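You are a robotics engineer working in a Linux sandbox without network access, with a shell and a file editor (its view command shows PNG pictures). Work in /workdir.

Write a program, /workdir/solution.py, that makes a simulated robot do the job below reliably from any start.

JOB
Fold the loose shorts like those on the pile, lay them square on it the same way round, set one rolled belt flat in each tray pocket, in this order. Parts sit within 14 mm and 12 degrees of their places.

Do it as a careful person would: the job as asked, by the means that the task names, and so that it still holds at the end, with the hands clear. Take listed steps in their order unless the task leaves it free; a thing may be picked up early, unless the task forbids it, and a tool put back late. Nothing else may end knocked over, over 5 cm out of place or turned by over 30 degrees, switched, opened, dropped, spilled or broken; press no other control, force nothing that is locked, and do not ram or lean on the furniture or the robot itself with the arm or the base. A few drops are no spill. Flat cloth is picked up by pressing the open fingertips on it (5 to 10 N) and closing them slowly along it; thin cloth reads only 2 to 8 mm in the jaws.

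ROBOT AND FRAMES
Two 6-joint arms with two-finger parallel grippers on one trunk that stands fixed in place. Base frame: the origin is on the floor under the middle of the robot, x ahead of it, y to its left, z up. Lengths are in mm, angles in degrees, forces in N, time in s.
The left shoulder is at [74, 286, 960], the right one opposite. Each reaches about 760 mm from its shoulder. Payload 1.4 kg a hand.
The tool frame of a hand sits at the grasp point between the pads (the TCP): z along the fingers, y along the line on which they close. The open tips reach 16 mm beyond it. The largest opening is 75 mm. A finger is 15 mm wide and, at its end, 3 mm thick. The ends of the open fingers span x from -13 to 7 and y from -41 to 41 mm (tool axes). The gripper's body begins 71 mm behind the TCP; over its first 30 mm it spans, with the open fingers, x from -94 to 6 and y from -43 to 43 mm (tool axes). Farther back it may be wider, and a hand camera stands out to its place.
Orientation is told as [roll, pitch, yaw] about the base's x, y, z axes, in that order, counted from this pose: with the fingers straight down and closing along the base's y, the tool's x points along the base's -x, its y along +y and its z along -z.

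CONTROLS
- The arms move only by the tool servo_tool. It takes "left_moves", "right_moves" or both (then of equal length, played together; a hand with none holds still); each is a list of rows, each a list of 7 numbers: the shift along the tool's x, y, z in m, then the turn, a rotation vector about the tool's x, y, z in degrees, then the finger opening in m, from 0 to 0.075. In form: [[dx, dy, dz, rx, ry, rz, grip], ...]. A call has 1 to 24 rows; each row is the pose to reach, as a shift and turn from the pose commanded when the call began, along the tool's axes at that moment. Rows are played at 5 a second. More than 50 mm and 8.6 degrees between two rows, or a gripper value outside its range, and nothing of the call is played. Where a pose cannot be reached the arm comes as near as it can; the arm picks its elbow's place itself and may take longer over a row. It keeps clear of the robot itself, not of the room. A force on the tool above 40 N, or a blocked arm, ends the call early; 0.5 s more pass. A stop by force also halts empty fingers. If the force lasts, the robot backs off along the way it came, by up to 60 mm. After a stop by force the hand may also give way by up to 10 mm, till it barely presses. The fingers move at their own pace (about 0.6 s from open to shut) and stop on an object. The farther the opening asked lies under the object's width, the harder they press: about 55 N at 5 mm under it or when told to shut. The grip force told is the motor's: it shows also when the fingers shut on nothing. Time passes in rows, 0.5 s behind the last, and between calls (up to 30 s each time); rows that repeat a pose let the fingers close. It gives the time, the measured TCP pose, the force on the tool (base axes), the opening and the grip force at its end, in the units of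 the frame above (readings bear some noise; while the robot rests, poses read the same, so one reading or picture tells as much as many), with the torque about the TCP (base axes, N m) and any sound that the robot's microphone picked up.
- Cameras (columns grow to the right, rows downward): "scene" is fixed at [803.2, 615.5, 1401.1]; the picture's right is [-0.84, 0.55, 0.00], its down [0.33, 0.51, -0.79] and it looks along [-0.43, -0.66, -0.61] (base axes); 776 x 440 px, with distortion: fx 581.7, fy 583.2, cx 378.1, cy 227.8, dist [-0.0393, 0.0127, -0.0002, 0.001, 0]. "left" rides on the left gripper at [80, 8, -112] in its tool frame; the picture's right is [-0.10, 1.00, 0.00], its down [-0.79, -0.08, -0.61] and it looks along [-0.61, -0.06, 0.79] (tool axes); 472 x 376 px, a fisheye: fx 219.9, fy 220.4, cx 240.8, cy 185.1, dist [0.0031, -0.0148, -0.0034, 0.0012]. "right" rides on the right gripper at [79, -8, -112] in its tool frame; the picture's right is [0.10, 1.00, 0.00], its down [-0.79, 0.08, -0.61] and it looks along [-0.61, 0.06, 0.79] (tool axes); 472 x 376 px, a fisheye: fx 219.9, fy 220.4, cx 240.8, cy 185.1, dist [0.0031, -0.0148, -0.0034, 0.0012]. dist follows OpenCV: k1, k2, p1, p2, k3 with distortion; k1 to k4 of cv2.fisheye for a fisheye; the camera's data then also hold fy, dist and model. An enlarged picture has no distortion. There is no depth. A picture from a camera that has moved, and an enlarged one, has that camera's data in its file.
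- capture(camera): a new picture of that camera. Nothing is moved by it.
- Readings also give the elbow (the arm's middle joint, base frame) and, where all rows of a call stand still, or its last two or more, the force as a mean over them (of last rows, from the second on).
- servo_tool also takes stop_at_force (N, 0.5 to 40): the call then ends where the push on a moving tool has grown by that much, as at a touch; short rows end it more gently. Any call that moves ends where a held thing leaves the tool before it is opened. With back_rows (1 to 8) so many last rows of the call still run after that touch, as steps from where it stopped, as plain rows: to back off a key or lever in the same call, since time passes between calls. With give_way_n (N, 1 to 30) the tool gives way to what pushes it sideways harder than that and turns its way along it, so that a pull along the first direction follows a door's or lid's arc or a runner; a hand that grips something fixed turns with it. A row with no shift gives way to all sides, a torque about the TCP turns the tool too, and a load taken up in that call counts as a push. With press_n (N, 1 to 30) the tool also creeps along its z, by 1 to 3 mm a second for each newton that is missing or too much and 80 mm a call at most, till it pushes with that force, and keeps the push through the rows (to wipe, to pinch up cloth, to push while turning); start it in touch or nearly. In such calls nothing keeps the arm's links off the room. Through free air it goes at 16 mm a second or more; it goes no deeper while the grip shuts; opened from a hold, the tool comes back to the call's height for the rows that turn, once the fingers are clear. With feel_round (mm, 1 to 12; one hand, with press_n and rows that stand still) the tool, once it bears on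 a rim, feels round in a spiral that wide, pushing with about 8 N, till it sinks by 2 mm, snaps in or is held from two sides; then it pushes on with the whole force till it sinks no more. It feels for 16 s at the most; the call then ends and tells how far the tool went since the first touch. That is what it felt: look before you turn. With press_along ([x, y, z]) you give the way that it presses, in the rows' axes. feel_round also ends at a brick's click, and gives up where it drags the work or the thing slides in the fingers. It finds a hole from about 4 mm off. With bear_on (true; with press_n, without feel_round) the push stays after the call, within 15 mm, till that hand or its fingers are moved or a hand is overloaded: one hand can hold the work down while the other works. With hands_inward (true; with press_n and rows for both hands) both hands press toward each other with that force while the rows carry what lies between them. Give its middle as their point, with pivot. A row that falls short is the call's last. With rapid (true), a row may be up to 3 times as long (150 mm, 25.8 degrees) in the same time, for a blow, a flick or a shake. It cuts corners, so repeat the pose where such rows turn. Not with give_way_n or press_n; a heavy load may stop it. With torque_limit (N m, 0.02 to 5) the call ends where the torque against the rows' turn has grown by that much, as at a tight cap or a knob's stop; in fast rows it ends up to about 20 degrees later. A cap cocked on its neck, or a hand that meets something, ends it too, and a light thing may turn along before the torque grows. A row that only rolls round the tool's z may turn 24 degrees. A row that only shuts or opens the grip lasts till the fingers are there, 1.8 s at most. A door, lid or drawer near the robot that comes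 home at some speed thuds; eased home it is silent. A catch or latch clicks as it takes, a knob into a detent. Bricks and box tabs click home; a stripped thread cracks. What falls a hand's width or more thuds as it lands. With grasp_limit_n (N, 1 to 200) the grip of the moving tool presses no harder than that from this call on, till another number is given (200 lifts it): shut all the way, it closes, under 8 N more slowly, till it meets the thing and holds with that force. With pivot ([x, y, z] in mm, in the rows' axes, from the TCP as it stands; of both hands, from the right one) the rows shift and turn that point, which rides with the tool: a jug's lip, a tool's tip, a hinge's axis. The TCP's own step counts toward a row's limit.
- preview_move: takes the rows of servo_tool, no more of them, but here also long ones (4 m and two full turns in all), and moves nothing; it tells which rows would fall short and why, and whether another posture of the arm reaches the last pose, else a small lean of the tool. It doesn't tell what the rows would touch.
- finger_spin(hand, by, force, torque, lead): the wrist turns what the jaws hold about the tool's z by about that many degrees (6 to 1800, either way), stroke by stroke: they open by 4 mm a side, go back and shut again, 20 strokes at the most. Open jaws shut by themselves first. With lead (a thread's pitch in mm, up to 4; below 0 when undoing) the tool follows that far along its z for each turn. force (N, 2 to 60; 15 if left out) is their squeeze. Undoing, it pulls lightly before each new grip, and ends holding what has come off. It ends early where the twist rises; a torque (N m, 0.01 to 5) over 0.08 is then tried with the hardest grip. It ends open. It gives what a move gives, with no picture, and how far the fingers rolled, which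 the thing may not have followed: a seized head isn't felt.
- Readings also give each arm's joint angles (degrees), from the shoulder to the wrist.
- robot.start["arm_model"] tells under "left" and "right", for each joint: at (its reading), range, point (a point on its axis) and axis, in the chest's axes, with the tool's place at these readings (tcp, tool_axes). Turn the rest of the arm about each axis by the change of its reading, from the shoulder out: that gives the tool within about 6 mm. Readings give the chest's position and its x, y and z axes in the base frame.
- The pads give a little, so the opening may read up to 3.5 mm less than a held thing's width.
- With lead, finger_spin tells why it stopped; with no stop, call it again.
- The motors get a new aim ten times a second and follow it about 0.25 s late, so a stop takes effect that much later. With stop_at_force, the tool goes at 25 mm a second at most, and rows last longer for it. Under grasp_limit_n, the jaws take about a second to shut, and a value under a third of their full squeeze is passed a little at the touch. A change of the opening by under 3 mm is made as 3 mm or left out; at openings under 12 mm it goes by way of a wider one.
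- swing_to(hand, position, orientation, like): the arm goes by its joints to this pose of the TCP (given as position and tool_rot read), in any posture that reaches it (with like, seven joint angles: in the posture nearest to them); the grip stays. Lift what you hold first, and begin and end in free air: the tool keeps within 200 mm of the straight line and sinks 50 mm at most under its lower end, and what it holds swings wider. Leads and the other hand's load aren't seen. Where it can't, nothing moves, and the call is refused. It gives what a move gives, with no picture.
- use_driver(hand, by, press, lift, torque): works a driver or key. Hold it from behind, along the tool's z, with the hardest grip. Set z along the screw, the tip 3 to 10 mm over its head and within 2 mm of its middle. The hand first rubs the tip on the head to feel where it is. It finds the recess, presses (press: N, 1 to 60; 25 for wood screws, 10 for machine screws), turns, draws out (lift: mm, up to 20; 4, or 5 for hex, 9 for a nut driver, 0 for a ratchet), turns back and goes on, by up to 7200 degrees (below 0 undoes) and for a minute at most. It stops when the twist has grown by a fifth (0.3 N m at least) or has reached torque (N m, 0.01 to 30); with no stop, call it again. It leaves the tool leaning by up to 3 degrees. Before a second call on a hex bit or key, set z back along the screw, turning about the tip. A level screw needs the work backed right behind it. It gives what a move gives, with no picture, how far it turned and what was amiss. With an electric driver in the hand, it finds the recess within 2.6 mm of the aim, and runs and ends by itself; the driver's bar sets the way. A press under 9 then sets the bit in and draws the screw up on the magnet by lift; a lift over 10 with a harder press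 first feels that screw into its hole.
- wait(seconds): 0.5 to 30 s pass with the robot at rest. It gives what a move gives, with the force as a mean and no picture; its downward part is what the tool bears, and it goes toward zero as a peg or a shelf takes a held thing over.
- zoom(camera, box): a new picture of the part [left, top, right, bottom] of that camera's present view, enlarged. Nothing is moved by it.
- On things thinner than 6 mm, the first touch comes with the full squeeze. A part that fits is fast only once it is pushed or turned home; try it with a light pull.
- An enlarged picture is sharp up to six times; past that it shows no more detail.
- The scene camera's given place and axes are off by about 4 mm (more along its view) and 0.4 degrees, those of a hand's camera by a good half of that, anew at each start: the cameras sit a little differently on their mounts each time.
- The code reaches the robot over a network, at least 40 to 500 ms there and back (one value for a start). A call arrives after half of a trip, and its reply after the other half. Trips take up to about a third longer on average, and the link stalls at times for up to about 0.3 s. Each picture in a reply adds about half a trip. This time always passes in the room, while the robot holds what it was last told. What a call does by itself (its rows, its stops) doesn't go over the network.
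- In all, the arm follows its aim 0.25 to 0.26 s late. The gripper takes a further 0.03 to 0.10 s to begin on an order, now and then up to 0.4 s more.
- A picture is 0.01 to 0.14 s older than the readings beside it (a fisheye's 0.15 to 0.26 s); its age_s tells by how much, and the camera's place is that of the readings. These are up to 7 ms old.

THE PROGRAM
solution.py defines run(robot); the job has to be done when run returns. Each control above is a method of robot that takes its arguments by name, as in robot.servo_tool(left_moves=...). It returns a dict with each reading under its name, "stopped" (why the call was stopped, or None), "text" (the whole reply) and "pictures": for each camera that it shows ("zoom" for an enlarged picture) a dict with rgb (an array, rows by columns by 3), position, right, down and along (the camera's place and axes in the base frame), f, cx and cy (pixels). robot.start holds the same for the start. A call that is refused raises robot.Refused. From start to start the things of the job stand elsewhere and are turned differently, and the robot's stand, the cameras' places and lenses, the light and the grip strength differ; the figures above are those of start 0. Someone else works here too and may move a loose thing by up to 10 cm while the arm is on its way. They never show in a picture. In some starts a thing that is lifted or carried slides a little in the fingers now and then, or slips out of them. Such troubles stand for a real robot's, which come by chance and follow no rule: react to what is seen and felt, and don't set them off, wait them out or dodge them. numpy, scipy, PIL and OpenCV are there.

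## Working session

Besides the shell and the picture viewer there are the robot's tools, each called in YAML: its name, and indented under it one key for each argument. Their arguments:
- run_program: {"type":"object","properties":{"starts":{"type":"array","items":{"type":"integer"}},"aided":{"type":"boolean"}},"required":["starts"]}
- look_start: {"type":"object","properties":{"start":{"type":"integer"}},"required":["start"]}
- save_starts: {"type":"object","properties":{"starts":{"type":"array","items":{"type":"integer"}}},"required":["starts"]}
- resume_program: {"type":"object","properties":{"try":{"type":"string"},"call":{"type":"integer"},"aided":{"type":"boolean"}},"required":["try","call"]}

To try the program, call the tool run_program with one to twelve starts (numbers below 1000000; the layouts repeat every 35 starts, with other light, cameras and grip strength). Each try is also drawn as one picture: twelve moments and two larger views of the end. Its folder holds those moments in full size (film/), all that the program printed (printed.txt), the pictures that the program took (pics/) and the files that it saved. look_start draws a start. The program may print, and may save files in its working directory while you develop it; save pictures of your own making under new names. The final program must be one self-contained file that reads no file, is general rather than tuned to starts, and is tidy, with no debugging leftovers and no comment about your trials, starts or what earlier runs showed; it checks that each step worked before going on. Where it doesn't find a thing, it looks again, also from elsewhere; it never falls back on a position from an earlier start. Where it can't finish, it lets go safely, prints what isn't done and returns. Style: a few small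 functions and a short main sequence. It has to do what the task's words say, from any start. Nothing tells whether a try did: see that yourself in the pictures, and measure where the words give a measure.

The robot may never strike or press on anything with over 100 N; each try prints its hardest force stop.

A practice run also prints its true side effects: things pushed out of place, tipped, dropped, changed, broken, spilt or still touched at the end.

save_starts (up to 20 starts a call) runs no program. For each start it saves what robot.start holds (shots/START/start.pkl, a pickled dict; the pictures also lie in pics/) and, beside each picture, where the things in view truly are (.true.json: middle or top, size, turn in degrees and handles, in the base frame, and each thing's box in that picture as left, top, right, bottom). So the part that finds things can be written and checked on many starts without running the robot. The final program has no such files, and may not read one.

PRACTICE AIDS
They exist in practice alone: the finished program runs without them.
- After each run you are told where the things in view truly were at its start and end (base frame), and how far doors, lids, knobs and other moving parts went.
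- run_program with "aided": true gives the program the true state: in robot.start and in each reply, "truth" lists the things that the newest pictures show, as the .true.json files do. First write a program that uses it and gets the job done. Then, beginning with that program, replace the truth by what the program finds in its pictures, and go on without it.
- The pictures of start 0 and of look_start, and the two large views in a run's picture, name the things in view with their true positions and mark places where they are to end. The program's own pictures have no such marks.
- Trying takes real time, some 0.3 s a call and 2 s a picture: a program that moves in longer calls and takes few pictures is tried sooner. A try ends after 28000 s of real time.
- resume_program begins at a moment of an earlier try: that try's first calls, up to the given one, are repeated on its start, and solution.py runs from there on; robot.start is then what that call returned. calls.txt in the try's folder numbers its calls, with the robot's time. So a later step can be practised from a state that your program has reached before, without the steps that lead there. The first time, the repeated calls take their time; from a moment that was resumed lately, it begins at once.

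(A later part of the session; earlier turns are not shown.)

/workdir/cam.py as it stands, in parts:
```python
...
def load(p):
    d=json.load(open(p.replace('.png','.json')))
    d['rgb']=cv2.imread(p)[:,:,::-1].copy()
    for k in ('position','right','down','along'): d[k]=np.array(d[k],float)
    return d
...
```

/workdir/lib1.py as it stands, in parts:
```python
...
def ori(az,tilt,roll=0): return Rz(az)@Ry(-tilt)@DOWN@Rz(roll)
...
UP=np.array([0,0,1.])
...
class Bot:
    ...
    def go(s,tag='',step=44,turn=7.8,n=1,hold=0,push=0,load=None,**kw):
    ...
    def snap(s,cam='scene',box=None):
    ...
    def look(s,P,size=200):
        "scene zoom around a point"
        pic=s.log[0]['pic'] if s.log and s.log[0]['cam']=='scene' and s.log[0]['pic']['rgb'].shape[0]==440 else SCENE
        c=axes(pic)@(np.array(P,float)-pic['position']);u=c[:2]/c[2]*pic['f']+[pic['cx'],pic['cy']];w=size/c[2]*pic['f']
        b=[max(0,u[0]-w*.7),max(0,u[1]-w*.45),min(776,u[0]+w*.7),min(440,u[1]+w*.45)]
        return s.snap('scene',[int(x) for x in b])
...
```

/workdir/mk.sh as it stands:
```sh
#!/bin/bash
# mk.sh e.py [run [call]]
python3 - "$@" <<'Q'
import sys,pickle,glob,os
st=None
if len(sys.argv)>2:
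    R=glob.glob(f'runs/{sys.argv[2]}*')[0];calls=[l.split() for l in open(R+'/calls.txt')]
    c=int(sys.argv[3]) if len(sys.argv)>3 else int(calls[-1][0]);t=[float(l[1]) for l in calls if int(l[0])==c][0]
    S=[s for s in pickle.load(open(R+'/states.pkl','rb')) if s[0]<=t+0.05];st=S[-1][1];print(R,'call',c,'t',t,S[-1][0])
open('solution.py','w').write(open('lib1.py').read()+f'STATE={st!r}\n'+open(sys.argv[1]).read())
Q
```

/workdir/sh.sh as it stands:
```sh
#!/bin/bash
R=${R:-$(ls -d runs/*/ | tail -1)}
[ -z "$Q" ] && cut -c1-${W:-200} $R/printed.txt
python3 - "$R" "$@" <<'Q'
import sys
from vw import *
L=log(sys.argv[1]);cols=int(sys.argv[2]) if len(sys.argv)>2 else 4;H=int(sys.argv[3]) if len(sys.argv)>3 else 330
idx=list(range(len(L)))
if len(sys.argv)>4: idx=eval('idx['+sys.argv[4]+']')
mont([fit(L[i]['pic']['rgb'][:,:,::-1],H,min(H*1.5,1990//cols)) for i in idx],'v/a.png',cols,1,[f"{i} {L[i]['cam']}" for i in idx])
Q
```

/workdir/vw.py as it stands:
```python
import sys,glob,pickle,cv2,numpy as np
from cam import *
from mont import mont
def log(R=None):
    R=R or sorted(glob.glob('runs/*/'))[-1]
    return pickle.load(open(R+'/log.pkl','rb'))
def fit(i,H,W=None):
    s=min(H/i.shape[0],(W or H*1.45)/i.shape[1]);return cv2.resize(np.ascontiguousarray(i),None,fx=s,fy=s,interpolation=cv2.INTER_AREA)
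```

resume_program:
  try: "024_start5"
  call: 37
  aided: true

```text
start 5: the program ran to its end; ended at 112 s after 20 calls; force stops 0; side effects: work shorts is still touched; picture: runs/029_start5/film.png
truly, at the start (base frame, mm): blue work shorts middle [489.0, 44.0, 773.0], its own corners (two of the hem, then the upper outer ends) [[443.0, 60.0, 741.0], [441.0, -54.0, 741.0], [548.0, -76.0, 747.0], [583.0, 44.0, 742.0]], the middle of its top edge [511.0, -30.0, 741.0], 18% lying open; orange tray middle [680.0, -356.0, 751.0], turned -85.0 degrees; rolled belt middle [352.0, -369.0, 758.0], turned -151.0 degrees; rolled belt middle [323.0, -481.0, 758.0], turned -66.0 degrees; rolled belt middle [530.0, -169.0, 758.0], turned -95.0 degrees; rolled belt middle [359.0, -256.0, 758.0], turned -165.0 degrees; clip body middle [320.0, -560.0, 759.0], turned -86.0 degrees; clip body middle [405.0, -564.0, 759.0], turned -97.0 degrees; clip body middle [490.0, -568.0, 759.0], turned -81.0 degrees; lot tag middle [565.0, -560.0, 759.0], turned -82.0 degrees
truly, at the end (base frame, mm): blue work shorts middle [401.0, 49.0, 950.0], its own corners (two of the hem, then the upper outer ends) [[314.0, -22.0, 767.0], [355.0, -99.0, 759.0], [505.0, 175.0, 941.0], [457.0, 223.0, 928.0]], the middle of its top edge [411.0, 179.0, 1098.0], 16% lying open; orange tray middle [680.0, -356.0, 751.0], turned -85.0 degrees; rolled belt middle [352.0, -369.0, 758.0], turned -151.0 degrees; rolled belt middle [323.0, -481.0, 758.0], turned -66.0 degrees; rolled belt middle [519.0, -452.0, 758.0], turned -128.0 degrees; rolled belt middle [428.0, -453.0, 758.0], turned 165.0 degrees; folded work shorts middle [532.0, 429.0, 764.0], turned -93.0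 degrees; folded work shorts middle [523.0, 420.0, 748.0], turned -95.0 degrees
press t=87.6 l p=[652.7  21.9 748.1] e=[-0.6 -0.4 -2.6] re=[-0.5 -0.3 -0.1] F=[-4.5, 2.2, 7.9] w=50.4 q=[ 27  76  40  18 100  10]
press t=87.6 r p=[401.7  14.5 758. ] e=[2.8 4.4 6.8] re=[ 1.2 -1.1  0.2] F=[-1.9, -1.3, 11.9] w=49.9 q=[ 45  40 114 -13 102  15]
   T [[218, 289, 755], [228, -269, 755], [686, -164, 754], [678, 196, 744]] neck [673.0, 20.0, 741.0] open 0.92 top 767.0
pinch t=97.2 l p=[652.2  21.5 748.3] e=[-1.2 -0.8 -2.4] re=[-0.7  0.1 -0.1] F=[-3.2, 2.8, 7.2] w=6.5 q=[27 77 39 18 99 10]
pinch t=97.2 r p=[403.4  13.7 758. ] e=[4.5 3.6 6.8] re=[ 1.4 -1.4 -0.2] F=[-1.4, -0.9, 11.2] w=2.9 q=[ 45  40 114 -14 102  15]
   T [[219, 278, 754], [234, -262, 757], [688, -146, 756], [684, 187, 746]] neck [672.0, 19.0, 758.0] open 0.9 top 768.0
up t=102.1 l p=[649.   19.4 894.4] e=[-1.  -0.6 -5.6] re=[-0.   0.3  0.4] F=[6.9, -4.5, 0.0] w=6.2 q=[27 52 61  9 96  3]
up t=102.1 r p=[395.6  16.3 903.7] e=[0.6 1.3 3.7] re=[ 0.5 -0.4 -1.2] F=[2.7, 3.6, -2.9] w=2.9 q=[ 45  14 122 -11  96   5]
   T [[243, 217, 754], [251, -191, 755], [680, -51, 751], [677, 79, 746]] neck [663.0, 14.0, 901.0] open 0.59 top 906.0
up t=105.7 l p=[ 603.7   86.1 1101.3] e=[ 3.7 -3.9 11.3] re=[-1.1 -2.3  0.1] F=[1.0, -1.1, 0.5] w=6.2 q=[21 19 82  3 86 -1]
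up t=105.7 r p=[ 384.1  -38.8 1089.7] e=[-0.9  1.2 -0.3] re=[ 0.5  0.2 -0.4] F=[0.4, 0.3, -2.2] w=2.9 q=[ 38 -10 110  15  90   1]
   T [[318, 13, 760], [330, -92, 755], [669, 56, 941], [634, 104, 927]] neck [613.0, 80.0, 1110.0] open 0.16 top 1113.0
turn t=109.9 l p=[ 405.8  190.3 1100.3] e=[ 5.8 -9.7 10.3] re=[-2.6 -2.8 -1.3] F=[0.9, -3.9, 1.6] w=6.2 q=[ 18 -23 116  26  78 -52]
turn t=109.9 r p=[ 392.9  -37.6 1096.8] e=[-7.1 14.4  6.8] re=[2.7 0.1 2.5] F=[-1.9, 2.1, -2.9] w=2.9 q=[36 -2 96 31 84  0]
   T [[309, -16, 768], [345, -94, 759], [504, 176, 941], [457, 223, 928]] neck [411.0, 179.0, 1098.0] open 0.15 top 1102.0
   T [[313, -25, 767], [358, -100, 759], [505, 176, 941], [456, 224, 928]] neck [411.0, 179.0, 1098.0] open 0.16 top 1102.0
   T [[311, -17, 768], [349, -89, 758], [505, 174, 942], [458, 222, 928]] neck [411.0, 179.0, 1098.0] open 0.15 top 1102.0
```

```bash
cd /workdir; Q=1 ./sh.sh 4 330
```

```text
(no output)
```

View /workdir/v/a.png

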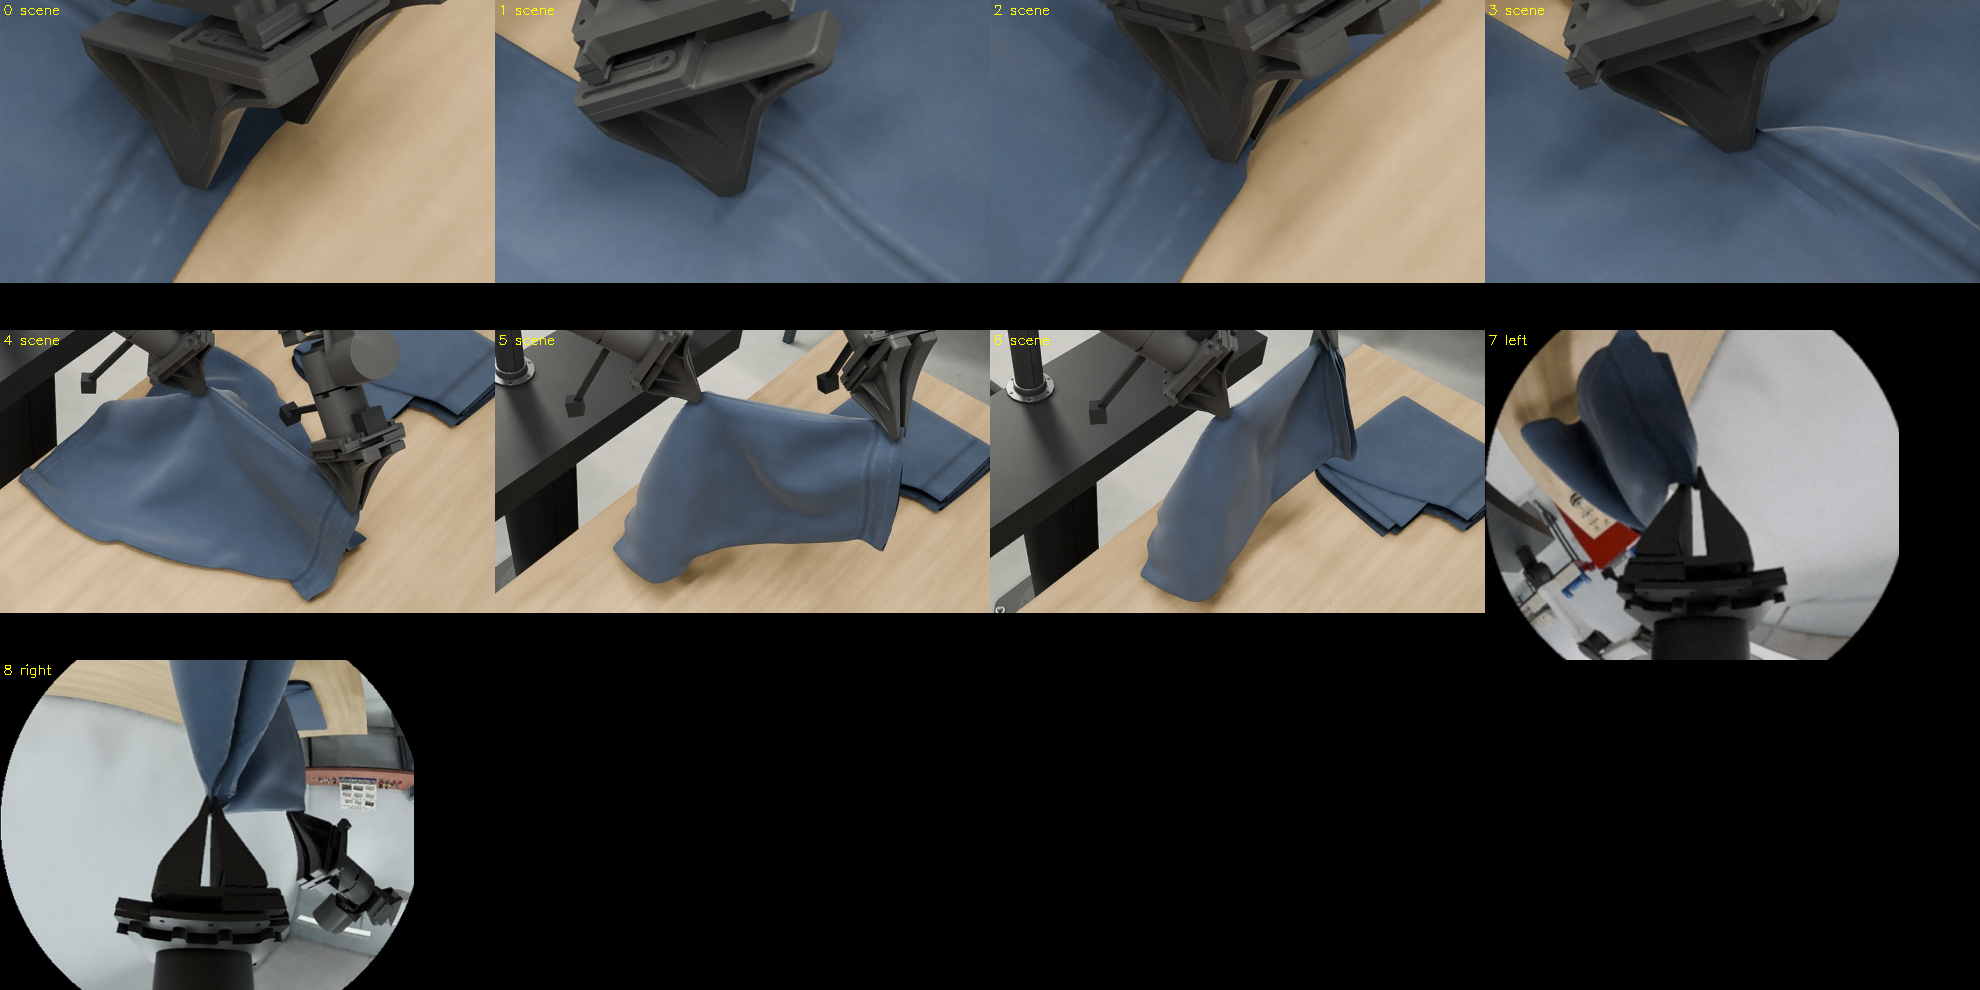

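```bash
cd /workdir; cat runs/029_start5/calls.txt | tail -9; cat > e16.py <<'E'
def run(robot):
    b=Bot(robot)
    def both(x,y,z,t): return ([x,y,z],ori(-20,t,-95)),([x,y-255,z],ori(35,t,-75))
    P=[both(400,130,1100,50),both(290,60,1080,45),both(440,140,900,30),both(560,205,775,25),both(585,215,760,25)]
    b.go(left=[p[0] for p in P[:2]],right=[p[1] for p in P[:2]],step=30,tag='turn');b.look([330,0,900],450)
    b.go(left=[p[0] for p in P[2:]],right=[p[1] for p in P[2:]],step=30,load=0,hold=1,tag='laid');b.look([430,0,740],500)
    b.go(left=(None,None,25),right=(None,None,25),n=1,hold=1)
    b.go(left=[([600,215,830],None),([450,330,1000],ori(-20,25))],right=[([600,-40,830],None),([300,-400,1000],ori(0,15,0))],hold=1,tag='away')
    b.look([430,0,740],500)
E
./mk.sh e16.py 029 53
```

```text
49 100.0 s servo_tool
50 102.1 s servo_tool
51 102.4 s zoom
52 105.7 s servo_tool
53 106.0 s zoom
54 109.9 s servo_tool
55 110.2 s zoom
56 110.8 s capture
57 111.3 s capture
runs/029_start5 call 53 t 106.0 105.7
```

resume_program:
  try: "029_start5"
  call: 53
  aided: true

```text
start 5: the program ran to its end; ended at 128 s after 7 calls; force stops 0; side effects: none; picture: runs/030_start5/film.png
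truly, at the start (base frame, mm): blue work shorts middle [489.0, 44.0, 773.0], its own corners (two of the hem, then the upper outer ends) [[443.0, 60.0, 741.0], [441.0, -54.0, 741.0], [548.0, -76.0, 747.0], [583.0, 44.0, 742.0]], the middle of its top edge [511.0, -30.0, 741.0], 18% lying open; orange tray middle [680.0, -356.0, 751.0], turned -85.0 degrees; rolled belt middle [352.0, -369.0, 758.0], turned -151.0 degrees; rolled belt middle [323.0, -481.0, 758.0], turned -66.0 degrees; rolled belt middle [530.0, -169.0, 758.0], turned -95.0 degrees; rolled belt middle [359.0, -256.0, 758.0], turned -165.0 degrees; clip body middle [320.0, -560.0, 759.0], turned -86.0 degrees; clip body middle [405.0, -564.0, 759.0], turned -97.0 degrees; clip body middle [490.0, -568.0, 759.0], turned -81.0 degrees; lot tag middle [565.0, -560.0, 759.0], turned -82.0 degrees
truly, at the end (base frame, mm): blue work shorts middle [478.0, 12.0, 754.0], its own corners (two of the hem, then the upper outer ends) [[369.0, -181.0, 742.0], [435.0, -226.0, 743.0], [521.0, 160.0, 744.0], [432.0, 231.0, 743.0]], the middle of its top edge [598.0, 216.0, 758.0], 40% lying open; orange tray middle [680.0, -356.0, 751.0], turned -85.0 degrees; rolled belt middle [352.0, -369.0, 758.0], turned -151.0 degrees; rolled belt middle [323.0, -481.0, 758.0], turned -66.0 degrees; rolled belt middle [519.0, -452.0, 758.0], turned -128.0 degrees; rolled belt middle [428.0, -453.0, 758.0], turned 165.0 degrees; folded work shorts middle [532.0, 429.0, 764.0], turned -93.0 degrees; folded work shorts middle [523.0, 420.0, 748.0], turned -95.0 degrees; clip body middle [320.0, -560.0, 759.0], turned -86.0 degrees; clip body middle [405.0, -564.0, 759.0], turned -97.0 degrees; clip body middle [490.0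, -568.0, 759.0], turned -81.0 degrees; lot tag middle [565.0, -560.0, 759.0], turned -82.0 degrees
turn t=110.8 l p=[ 293.1   53.6 1086.7] e=[ 3.1 -6.4  6.7] re=[-1.4 -1.9 -2. ] F=[1.6, -0.8, 0.0] w=4.4 q=[ 50 -26 119  41 110 114]
turn t=110.8 r p=[ 290.3 -190.3 1086.3] e=[0.3 4.7 6.3] re=[ 1.8 -0.5  0.6] F=[0.5, -1.2, -3.1] w=2.9 q=[ 33 -37 118  54  89 -73]
   T [[283, -217, 753], [324, -268, 757], [338, 60, 920], [298, 83, 921]] neck [303.0, 62.0, 1074.0] open 0.16 top 1095.0
laid t=116.0 l p=[583.1 210.6 760.4] e=[-1.9 -4.4  0.4] re=[-0.9 -0.3 -0.4] F=[-4.3, -0.5, 0.8] w=4.2 q=[ 3 51 87 14 81 78]
laid t=116.0 r p=[582.  -33.4 771.3] e=[-3.   6.6 11.3] re=[ 1.1 -0.6 -0. ] F=[-4.6, -2.3, 2.1] w=2.9 q=[ 30  62  61  30  89 -77]
   T [[370, -181, 742], [435, -226, 743], [521, 158, 741], [436, 230, 743]] neck [592.0, 213.0, 759.0] open 0.39 top 796.0
away t=126.9 l p=[452.1 330.2 995. ] e=[ 2.1  0.2 -5. ] re=[-0.1  0.1  0.3] F=[3.6, 0.9, 1.3] w=25.2 q=[ -5  12  87  54  79 -24]
away t=126.9 r p=[ 296.7 -397.8  995. ] e=[-3.3  2.2 -5. ] re=[0.3 0.5 0. ] F=[0.3, -0.6, -0.8] w=24.7 q=[-22  -5 104  68  85 -20]
   T [[369, -181, 742], [435, -226, 743], [521, 160, 744], [432, 231, 743]] neck [598.0, 216.0, 758.0] open 0.4 top 796.0
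```

```bash
cd /workdir; Q=1 ./sh.sh 3 400
```

```text
(no output)
```

View /workdir/v/a.png

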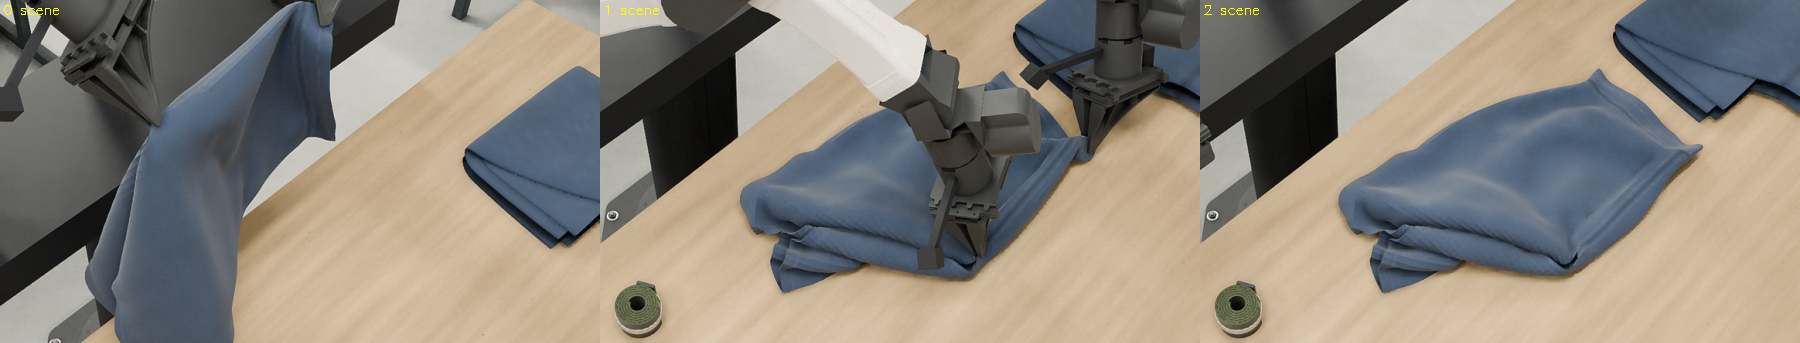

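```bash
cd /workdir; cat > e17.py <<'E'
def run(robot):
    b=Bot(robot)
    b.go(right=(None,None,40),n=1,hold=1)
    b.go(right=[([380,0,860],None),([330,-330,1080],ori(40,70),75)])
    b.go(left=[([630,20,900],ori(-20,55))],load=1.5,step=30)
    b.go(left=[([520,20,1150],ori(-45,70)),([420,40,1320],ori(-95,85))],load=3.5,step=30,hold=12,tag='hang')
    b.look([420,0,1100],400)
    A=(b.T[2]+b.T[3])/2;d=b.N-A;az=np.degrees(np.arctan2(d[1],d[0]));print('az',az)
    R=ori(az,80)
    b.go(right=(A+UP*30-R[:,2]*140,R),hold=2,tag='pre');b.snap('right');b.look(A,200)
E
./mk.sh e17.py 029 49
```

```text
runs/029_start5 call 49 t 100.0 100.0
```

resume_program:
  try: "029_start5"
  call: 49
  aided: true

```text
start 5: the program ran to its end; ended at 119 s after 9 calls; force stops 0; side effects: work shorts is still touched; picture: runs/031_start5/film.png
truly, at the start (base frame, mm): blue work shorts middle [489.0, 44.0, 773.0], its own corners (two of the hem, then the upper outer ends) [[443.0, 60.0, 741.0], [441.0, -54.0, 741.0], [548.0, -76.0, 747.0], [583.0, 44.0, 742.0]], the middle of its top edge [511.0, -30.0, 741.0], 18% lying open; orange tray middle [680.0, -356.0, 751.0], turned -85.0 degrees; rolled belt middle [352.0, -369.0, 758.0], turned -151.0 degrees; rolled belt middle [323.0, -481.0, 758.0], turned -66.0 degrees; rolled belt middle [530.0, -169.0, 758.0], turned -95.0 degrees; rolled belt middle [359.0, -256.0, 758.0], turned -165.0 degrees; clip body middle [320.0, -560.0, 759.0], turned -86.0 degrees; clip body middle [405.0, -564.0, 759.0], turned -97.0 degrees; clip body middle [490.0, -568.0, 759.0], turned -81.0 degrees; lot tag middle [565.0, -560.0, 759.0], turned -82.0 degrees
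truly, at the end (base frame, mm): blue work shorts middle [410.0, 36.0, 1058.0], its own corners (two of the hem, then the upper outer ends) [[480.0, 80.0, 786.0], [402.0, 43.0, 792.0], [456.0, -79.0, 1201.0], [439.0, -36.0, 1164.0]], the middle of its top edge [413.0, 29.0, 1331.0], 11% lying open; orange tray middle [680.0, -356.0, 751.0], turned -85.0 degrees; rolled belt middle [352.0, -369.0, 758.0], turned -151.0 degrees; rolled belt middle [323.0, -481.0, 758.0], turned -66.0 degrees; rolled belt middle [519.0, -452.0, 758.0], turned -128.0 degrees; rolled belt middle [428.0, -453.0, 758.0], turned 165.0 degrees
hang t=114.4 l p=[ 417.9   39.1 1318.6] e=[-2.1 -0.9 -1.4] re=[-2.9 -0.6  1.2] F=[-3.9, 0.5, -6.4] w=6.0 q=[ 15  24  31  42  11 -12]
   T [[496, 80, 785], [415, 47, 789], [448, -85, 1198], [437, -42, 1162]] neck [414.0, 29.0, 1328.0] open 0.12 top 1331.0
az 107.12448961347252
pre t=118.0 r p=[ 481.  -201.2 1229.8] e=[-2.1 -6.  -4.5] re=[  3.4  -1.3 -30.2] F=[-3.4, 0.1, -2.6] w=74.9 q=[ -8  32  29  84   9 -54]
   T [[480, 88, 787], [407, 44, 792], [458, -80, 1203], [442, -38, 1166]] neck [413.0, 29.0, 1331.0] open 0.11 top 1335.0
   T [[477, 85, 786], [402, 43, 792], [459, -78, 1201], [441, -36, 1165]] neck [413.0, 29.0, 1331.0] open 0.11 top 1335.0
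```

```bash
cd /workdir; Q=1 ./sh.sh 3 400
```

```text
(no output)
```

View /workdir/v/a.png

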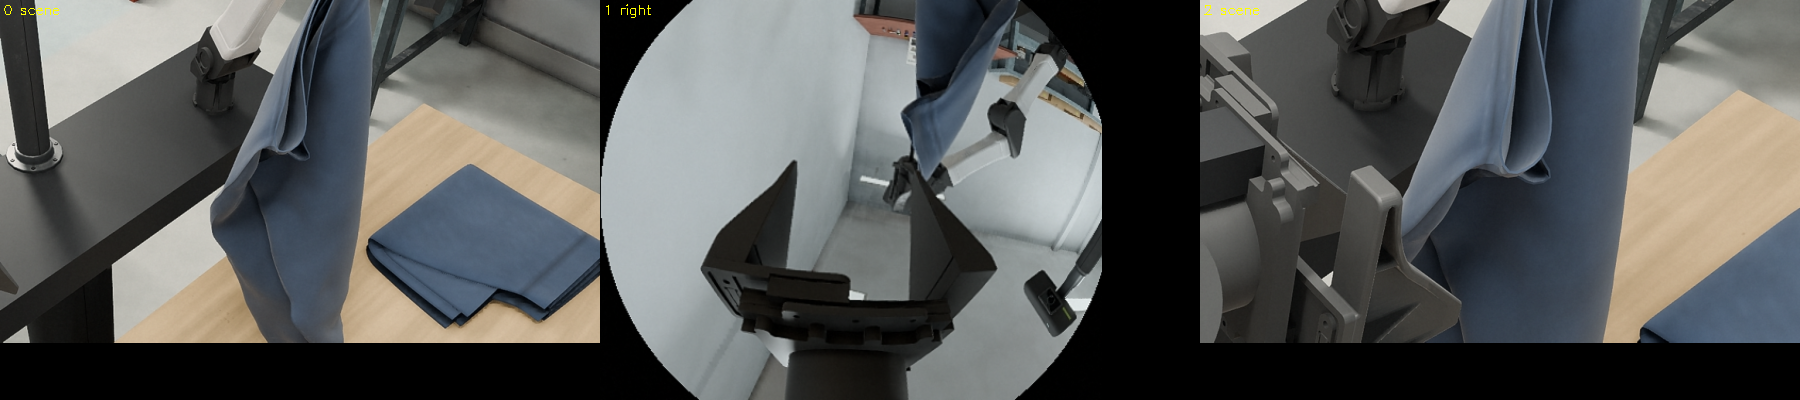

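```bash
cd /workdir; cat runs/024_start5/calls.txt | tail -13 | tr '\n' ';'; cat > e18.py <<'E'
def run(robot):
    b=Bot(robot)
    yc=40
    b.load['left']=1.8;b.load['right']=1.8
    def both(x,z,t): return ([x,yc+178,z],ori(-15,t)),([x,yc-178,z],ori(15,t,-75))
    P=[both(520,1260,80),both(660,1215,85),both(480,980,50),both(350,790,25),both(320,760,25)]
    b.go(left=[([480,130,1380],ori(-35,95)),P[0][0],P[1][0]],right=[([440,-90,1200],ori(30,70,-45)),P[0][1],P[1][1]],step=35,tag='S2')
    b.go(left=[p[0] for p in P[2:]],right=[p[1] for p in P[2:]],step=35,load=0,hold=1,tag='laid')
    b.go(right=(None,None,20),n=1,hold=1)
    b.go(right=[([285,yc-178,765],None),([270,yc-178,850],None),([280,-330,1000],ori(20,15,-30))],step=30,tag='away')
    b.look([450,yc,740],550)
    A=b.goal['left'][0];E=b.T[2]*[1,1,0]+[-5,10,772]
    path=[]
    for u in np.linspace(0,1,9)[1:]:
        a=u*np.pi;path.append(((A+E)/2+(A-E)/2*np.cos(a)+[-25*np.sin(a),0,130*np.sin(a)],ori(-15-30*u,25,0)))
    b.go(left=path,step=30,hold=1,tag='arc');b.look([400,yc-50,740],450)
    b.go(left=(None,None,20),n=1,hold=1)
    b.go(left=[(E+[-20,0,70],None),([330,200,1020],ori(-10,16,0))],hold=1,tag='away')
    b.look([400,yc-50,740],450)
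E
./mk.sh e18.py 024 30
```

```text
25 54.0 s servo_tool;26 54.4 s capture;27 56.6 s servo_tool;28 56.9 s capture;29 57.4 s zoom;30 60.1 s servo_tool;31 64.5 s servo_tool;32 69.8 s servo_tool;33 71.7 s servo_tool;34 75.0 s servo_tool;35 75.3 s zoom;36 75.9 s capture;37 76.4 s capture;runs/024_start5 call 30 t 60.1 60.1
```

resume_program:
  try: "024_start5"
  call: 30
  aided: true

```text
start 5: the program ran to its end; ended at 79 s after 7 calls; force stops 0; side effects: work shorts is still touched; picture: runs/032_start5/film.png
truly, at the start (base frame, mm): blue work shorts middle [489.0, 44.0, 773.0], its own corners (two of the hem, then the upper outer ends) [[443.0, 60.0, 741.0], [441.0, -54.0, 741.0], [548.0, -76.0, 747.0], [583.0, 44.0, 742.0]], the middle of its top edge [511.0, -30.0, 741.0], 18% lying open; orange tray middle [680.0, -356.0, 751.0], turned -85.0 degrees; rolled belt middle [352.0, -369.0, 758.0], turned -151.0 degrees; rolled belt middle [323.0, -481.0, 758.0], turned -66.0 degrees; rolled belt middle [530.0, -169.0, 758.0], turned -95.0 degrees; rolled belt middle [359.0, -256.0, 758.0], turned -165.0 degrees; clip body middle [320.0, -560.0, 759.0], turned -86.0 degrees; clip body middle [405.0, -564.0, 759.0], turned -97.0 degrees; clip body middle [490.0, -568.0, 759.0], turned -81.0 degrees; lot tag middle [565.0, -560.0, 759.0], turned -82.0 degrees
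truly, at the end (base frame, mm): blue work shorts middle [434.0, 3.0, 753.0], its own corners (two of the hem, then the upper outer ends) [[545.0, 262.0, 759.0], [628.0, -169.0, 742.0], [265.0, -75.0, 745.0], [268.0, -50.0, 780.0]], the middle of its top edge [362.0, 26.0, 746.0], 60% lying open; orange tray middle [680.0, -356.0, 751.0], turned -85.0 degrees; rolled belt middle [352.0, -369.0, 758.0], turned -151.0 degrees; rolled belt middle [323.0, -481.0, 758.0], turned -66.0 degrees; rolled belt middle [519.0, -452.0, 758.0], turned -128.0 degrees; rolled belt middle [428.0, -453.0, 758.0], turned 165.0 degrees; clip body middle [320.0, -560.0, 759.0], turned -86.0 degrees; clip body middle [405.0, -564.0, 759.0], turned -97.0 degrees; clip body middle [490.0, -568.0, 759.0], turned -81.0 degrees; lot tag middle [565.0, -560.0, 759.0], turned -82.0 degrees
S2 t=64.2 l p=[ 656.1  211.5 1223.5] e=[-3.9 -6.5  8.5] re=[-0.3 -1.5 -1.3] F=[-9.2, -0.9, -7.9] w=2.6 q=[ 6 22 62  6 79 -1]
S2 t=64.2 r p=[ 656.4 -130.5 1217.2] e=[-3.6  7.5  2.2] re=[0.7 0.5 1.3] F=[-7.9, -1.9, -5.7] w=1.8 q=[ 21  27  63   5  96 -72]
laid t=68.9 l p=[329.1 212.6 765.6] e=[ 9.1 -5.4  5.6] re=[-1.8 -2.1 -0.5] F=[1.3, 0.3, 4.0] w=2.6 q=[ 18  11 151 -13  90   1]
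laid t=68.9 r p=[ 320.8 -122.8  767.9] e=[ 0.8 15.2  7.9] re=[ 2.5 -1.1  0.3] F=[1.2, 2.3, 2.5] w=1.8 q=[ 46  22 140  -5 103 -44]
away t=74.0 r p=[ 275.6 -326.9  999.9] e=[-4.4  3.1 -0.1] re=[ 0.4  0.1 -0.4] F=[-2.8, 0.4, -2.5] w=19.8 q=[ -2 -16 113  71  85 -49]
   T [[631, 238, 746], [628, -169, 742], [266, -76, 745], [331, 209, 748]] neck [367.0, 25.0, 746.0] open 0.66 top 795.0
arc t=78.5 l p=[259.9 -58.4 800.1] e=[-1.1  7.6 28.1] re=[ 0.3 -0.6  3.7] F=[-2.2, 4.3, 0.8] w=2.6 q=[ 63  27 113  13  99  18]
   !! None ["left hand out of reach, approached as far as the arm can: row 15 (row 15: the arm would meet the robot's body; short by 5.0 mm and 0.0 degrees)"]
   T [[545, 262, 759], [628, -169, 742], [265, -75, 745], [268, -50, 780]] neck [362.0, 26.0, 746.0] open 0.6 top 804.0
```

```bash
cd /workdir; Q=1 ./sh.sh 3 400
```

```text
(no output)
```

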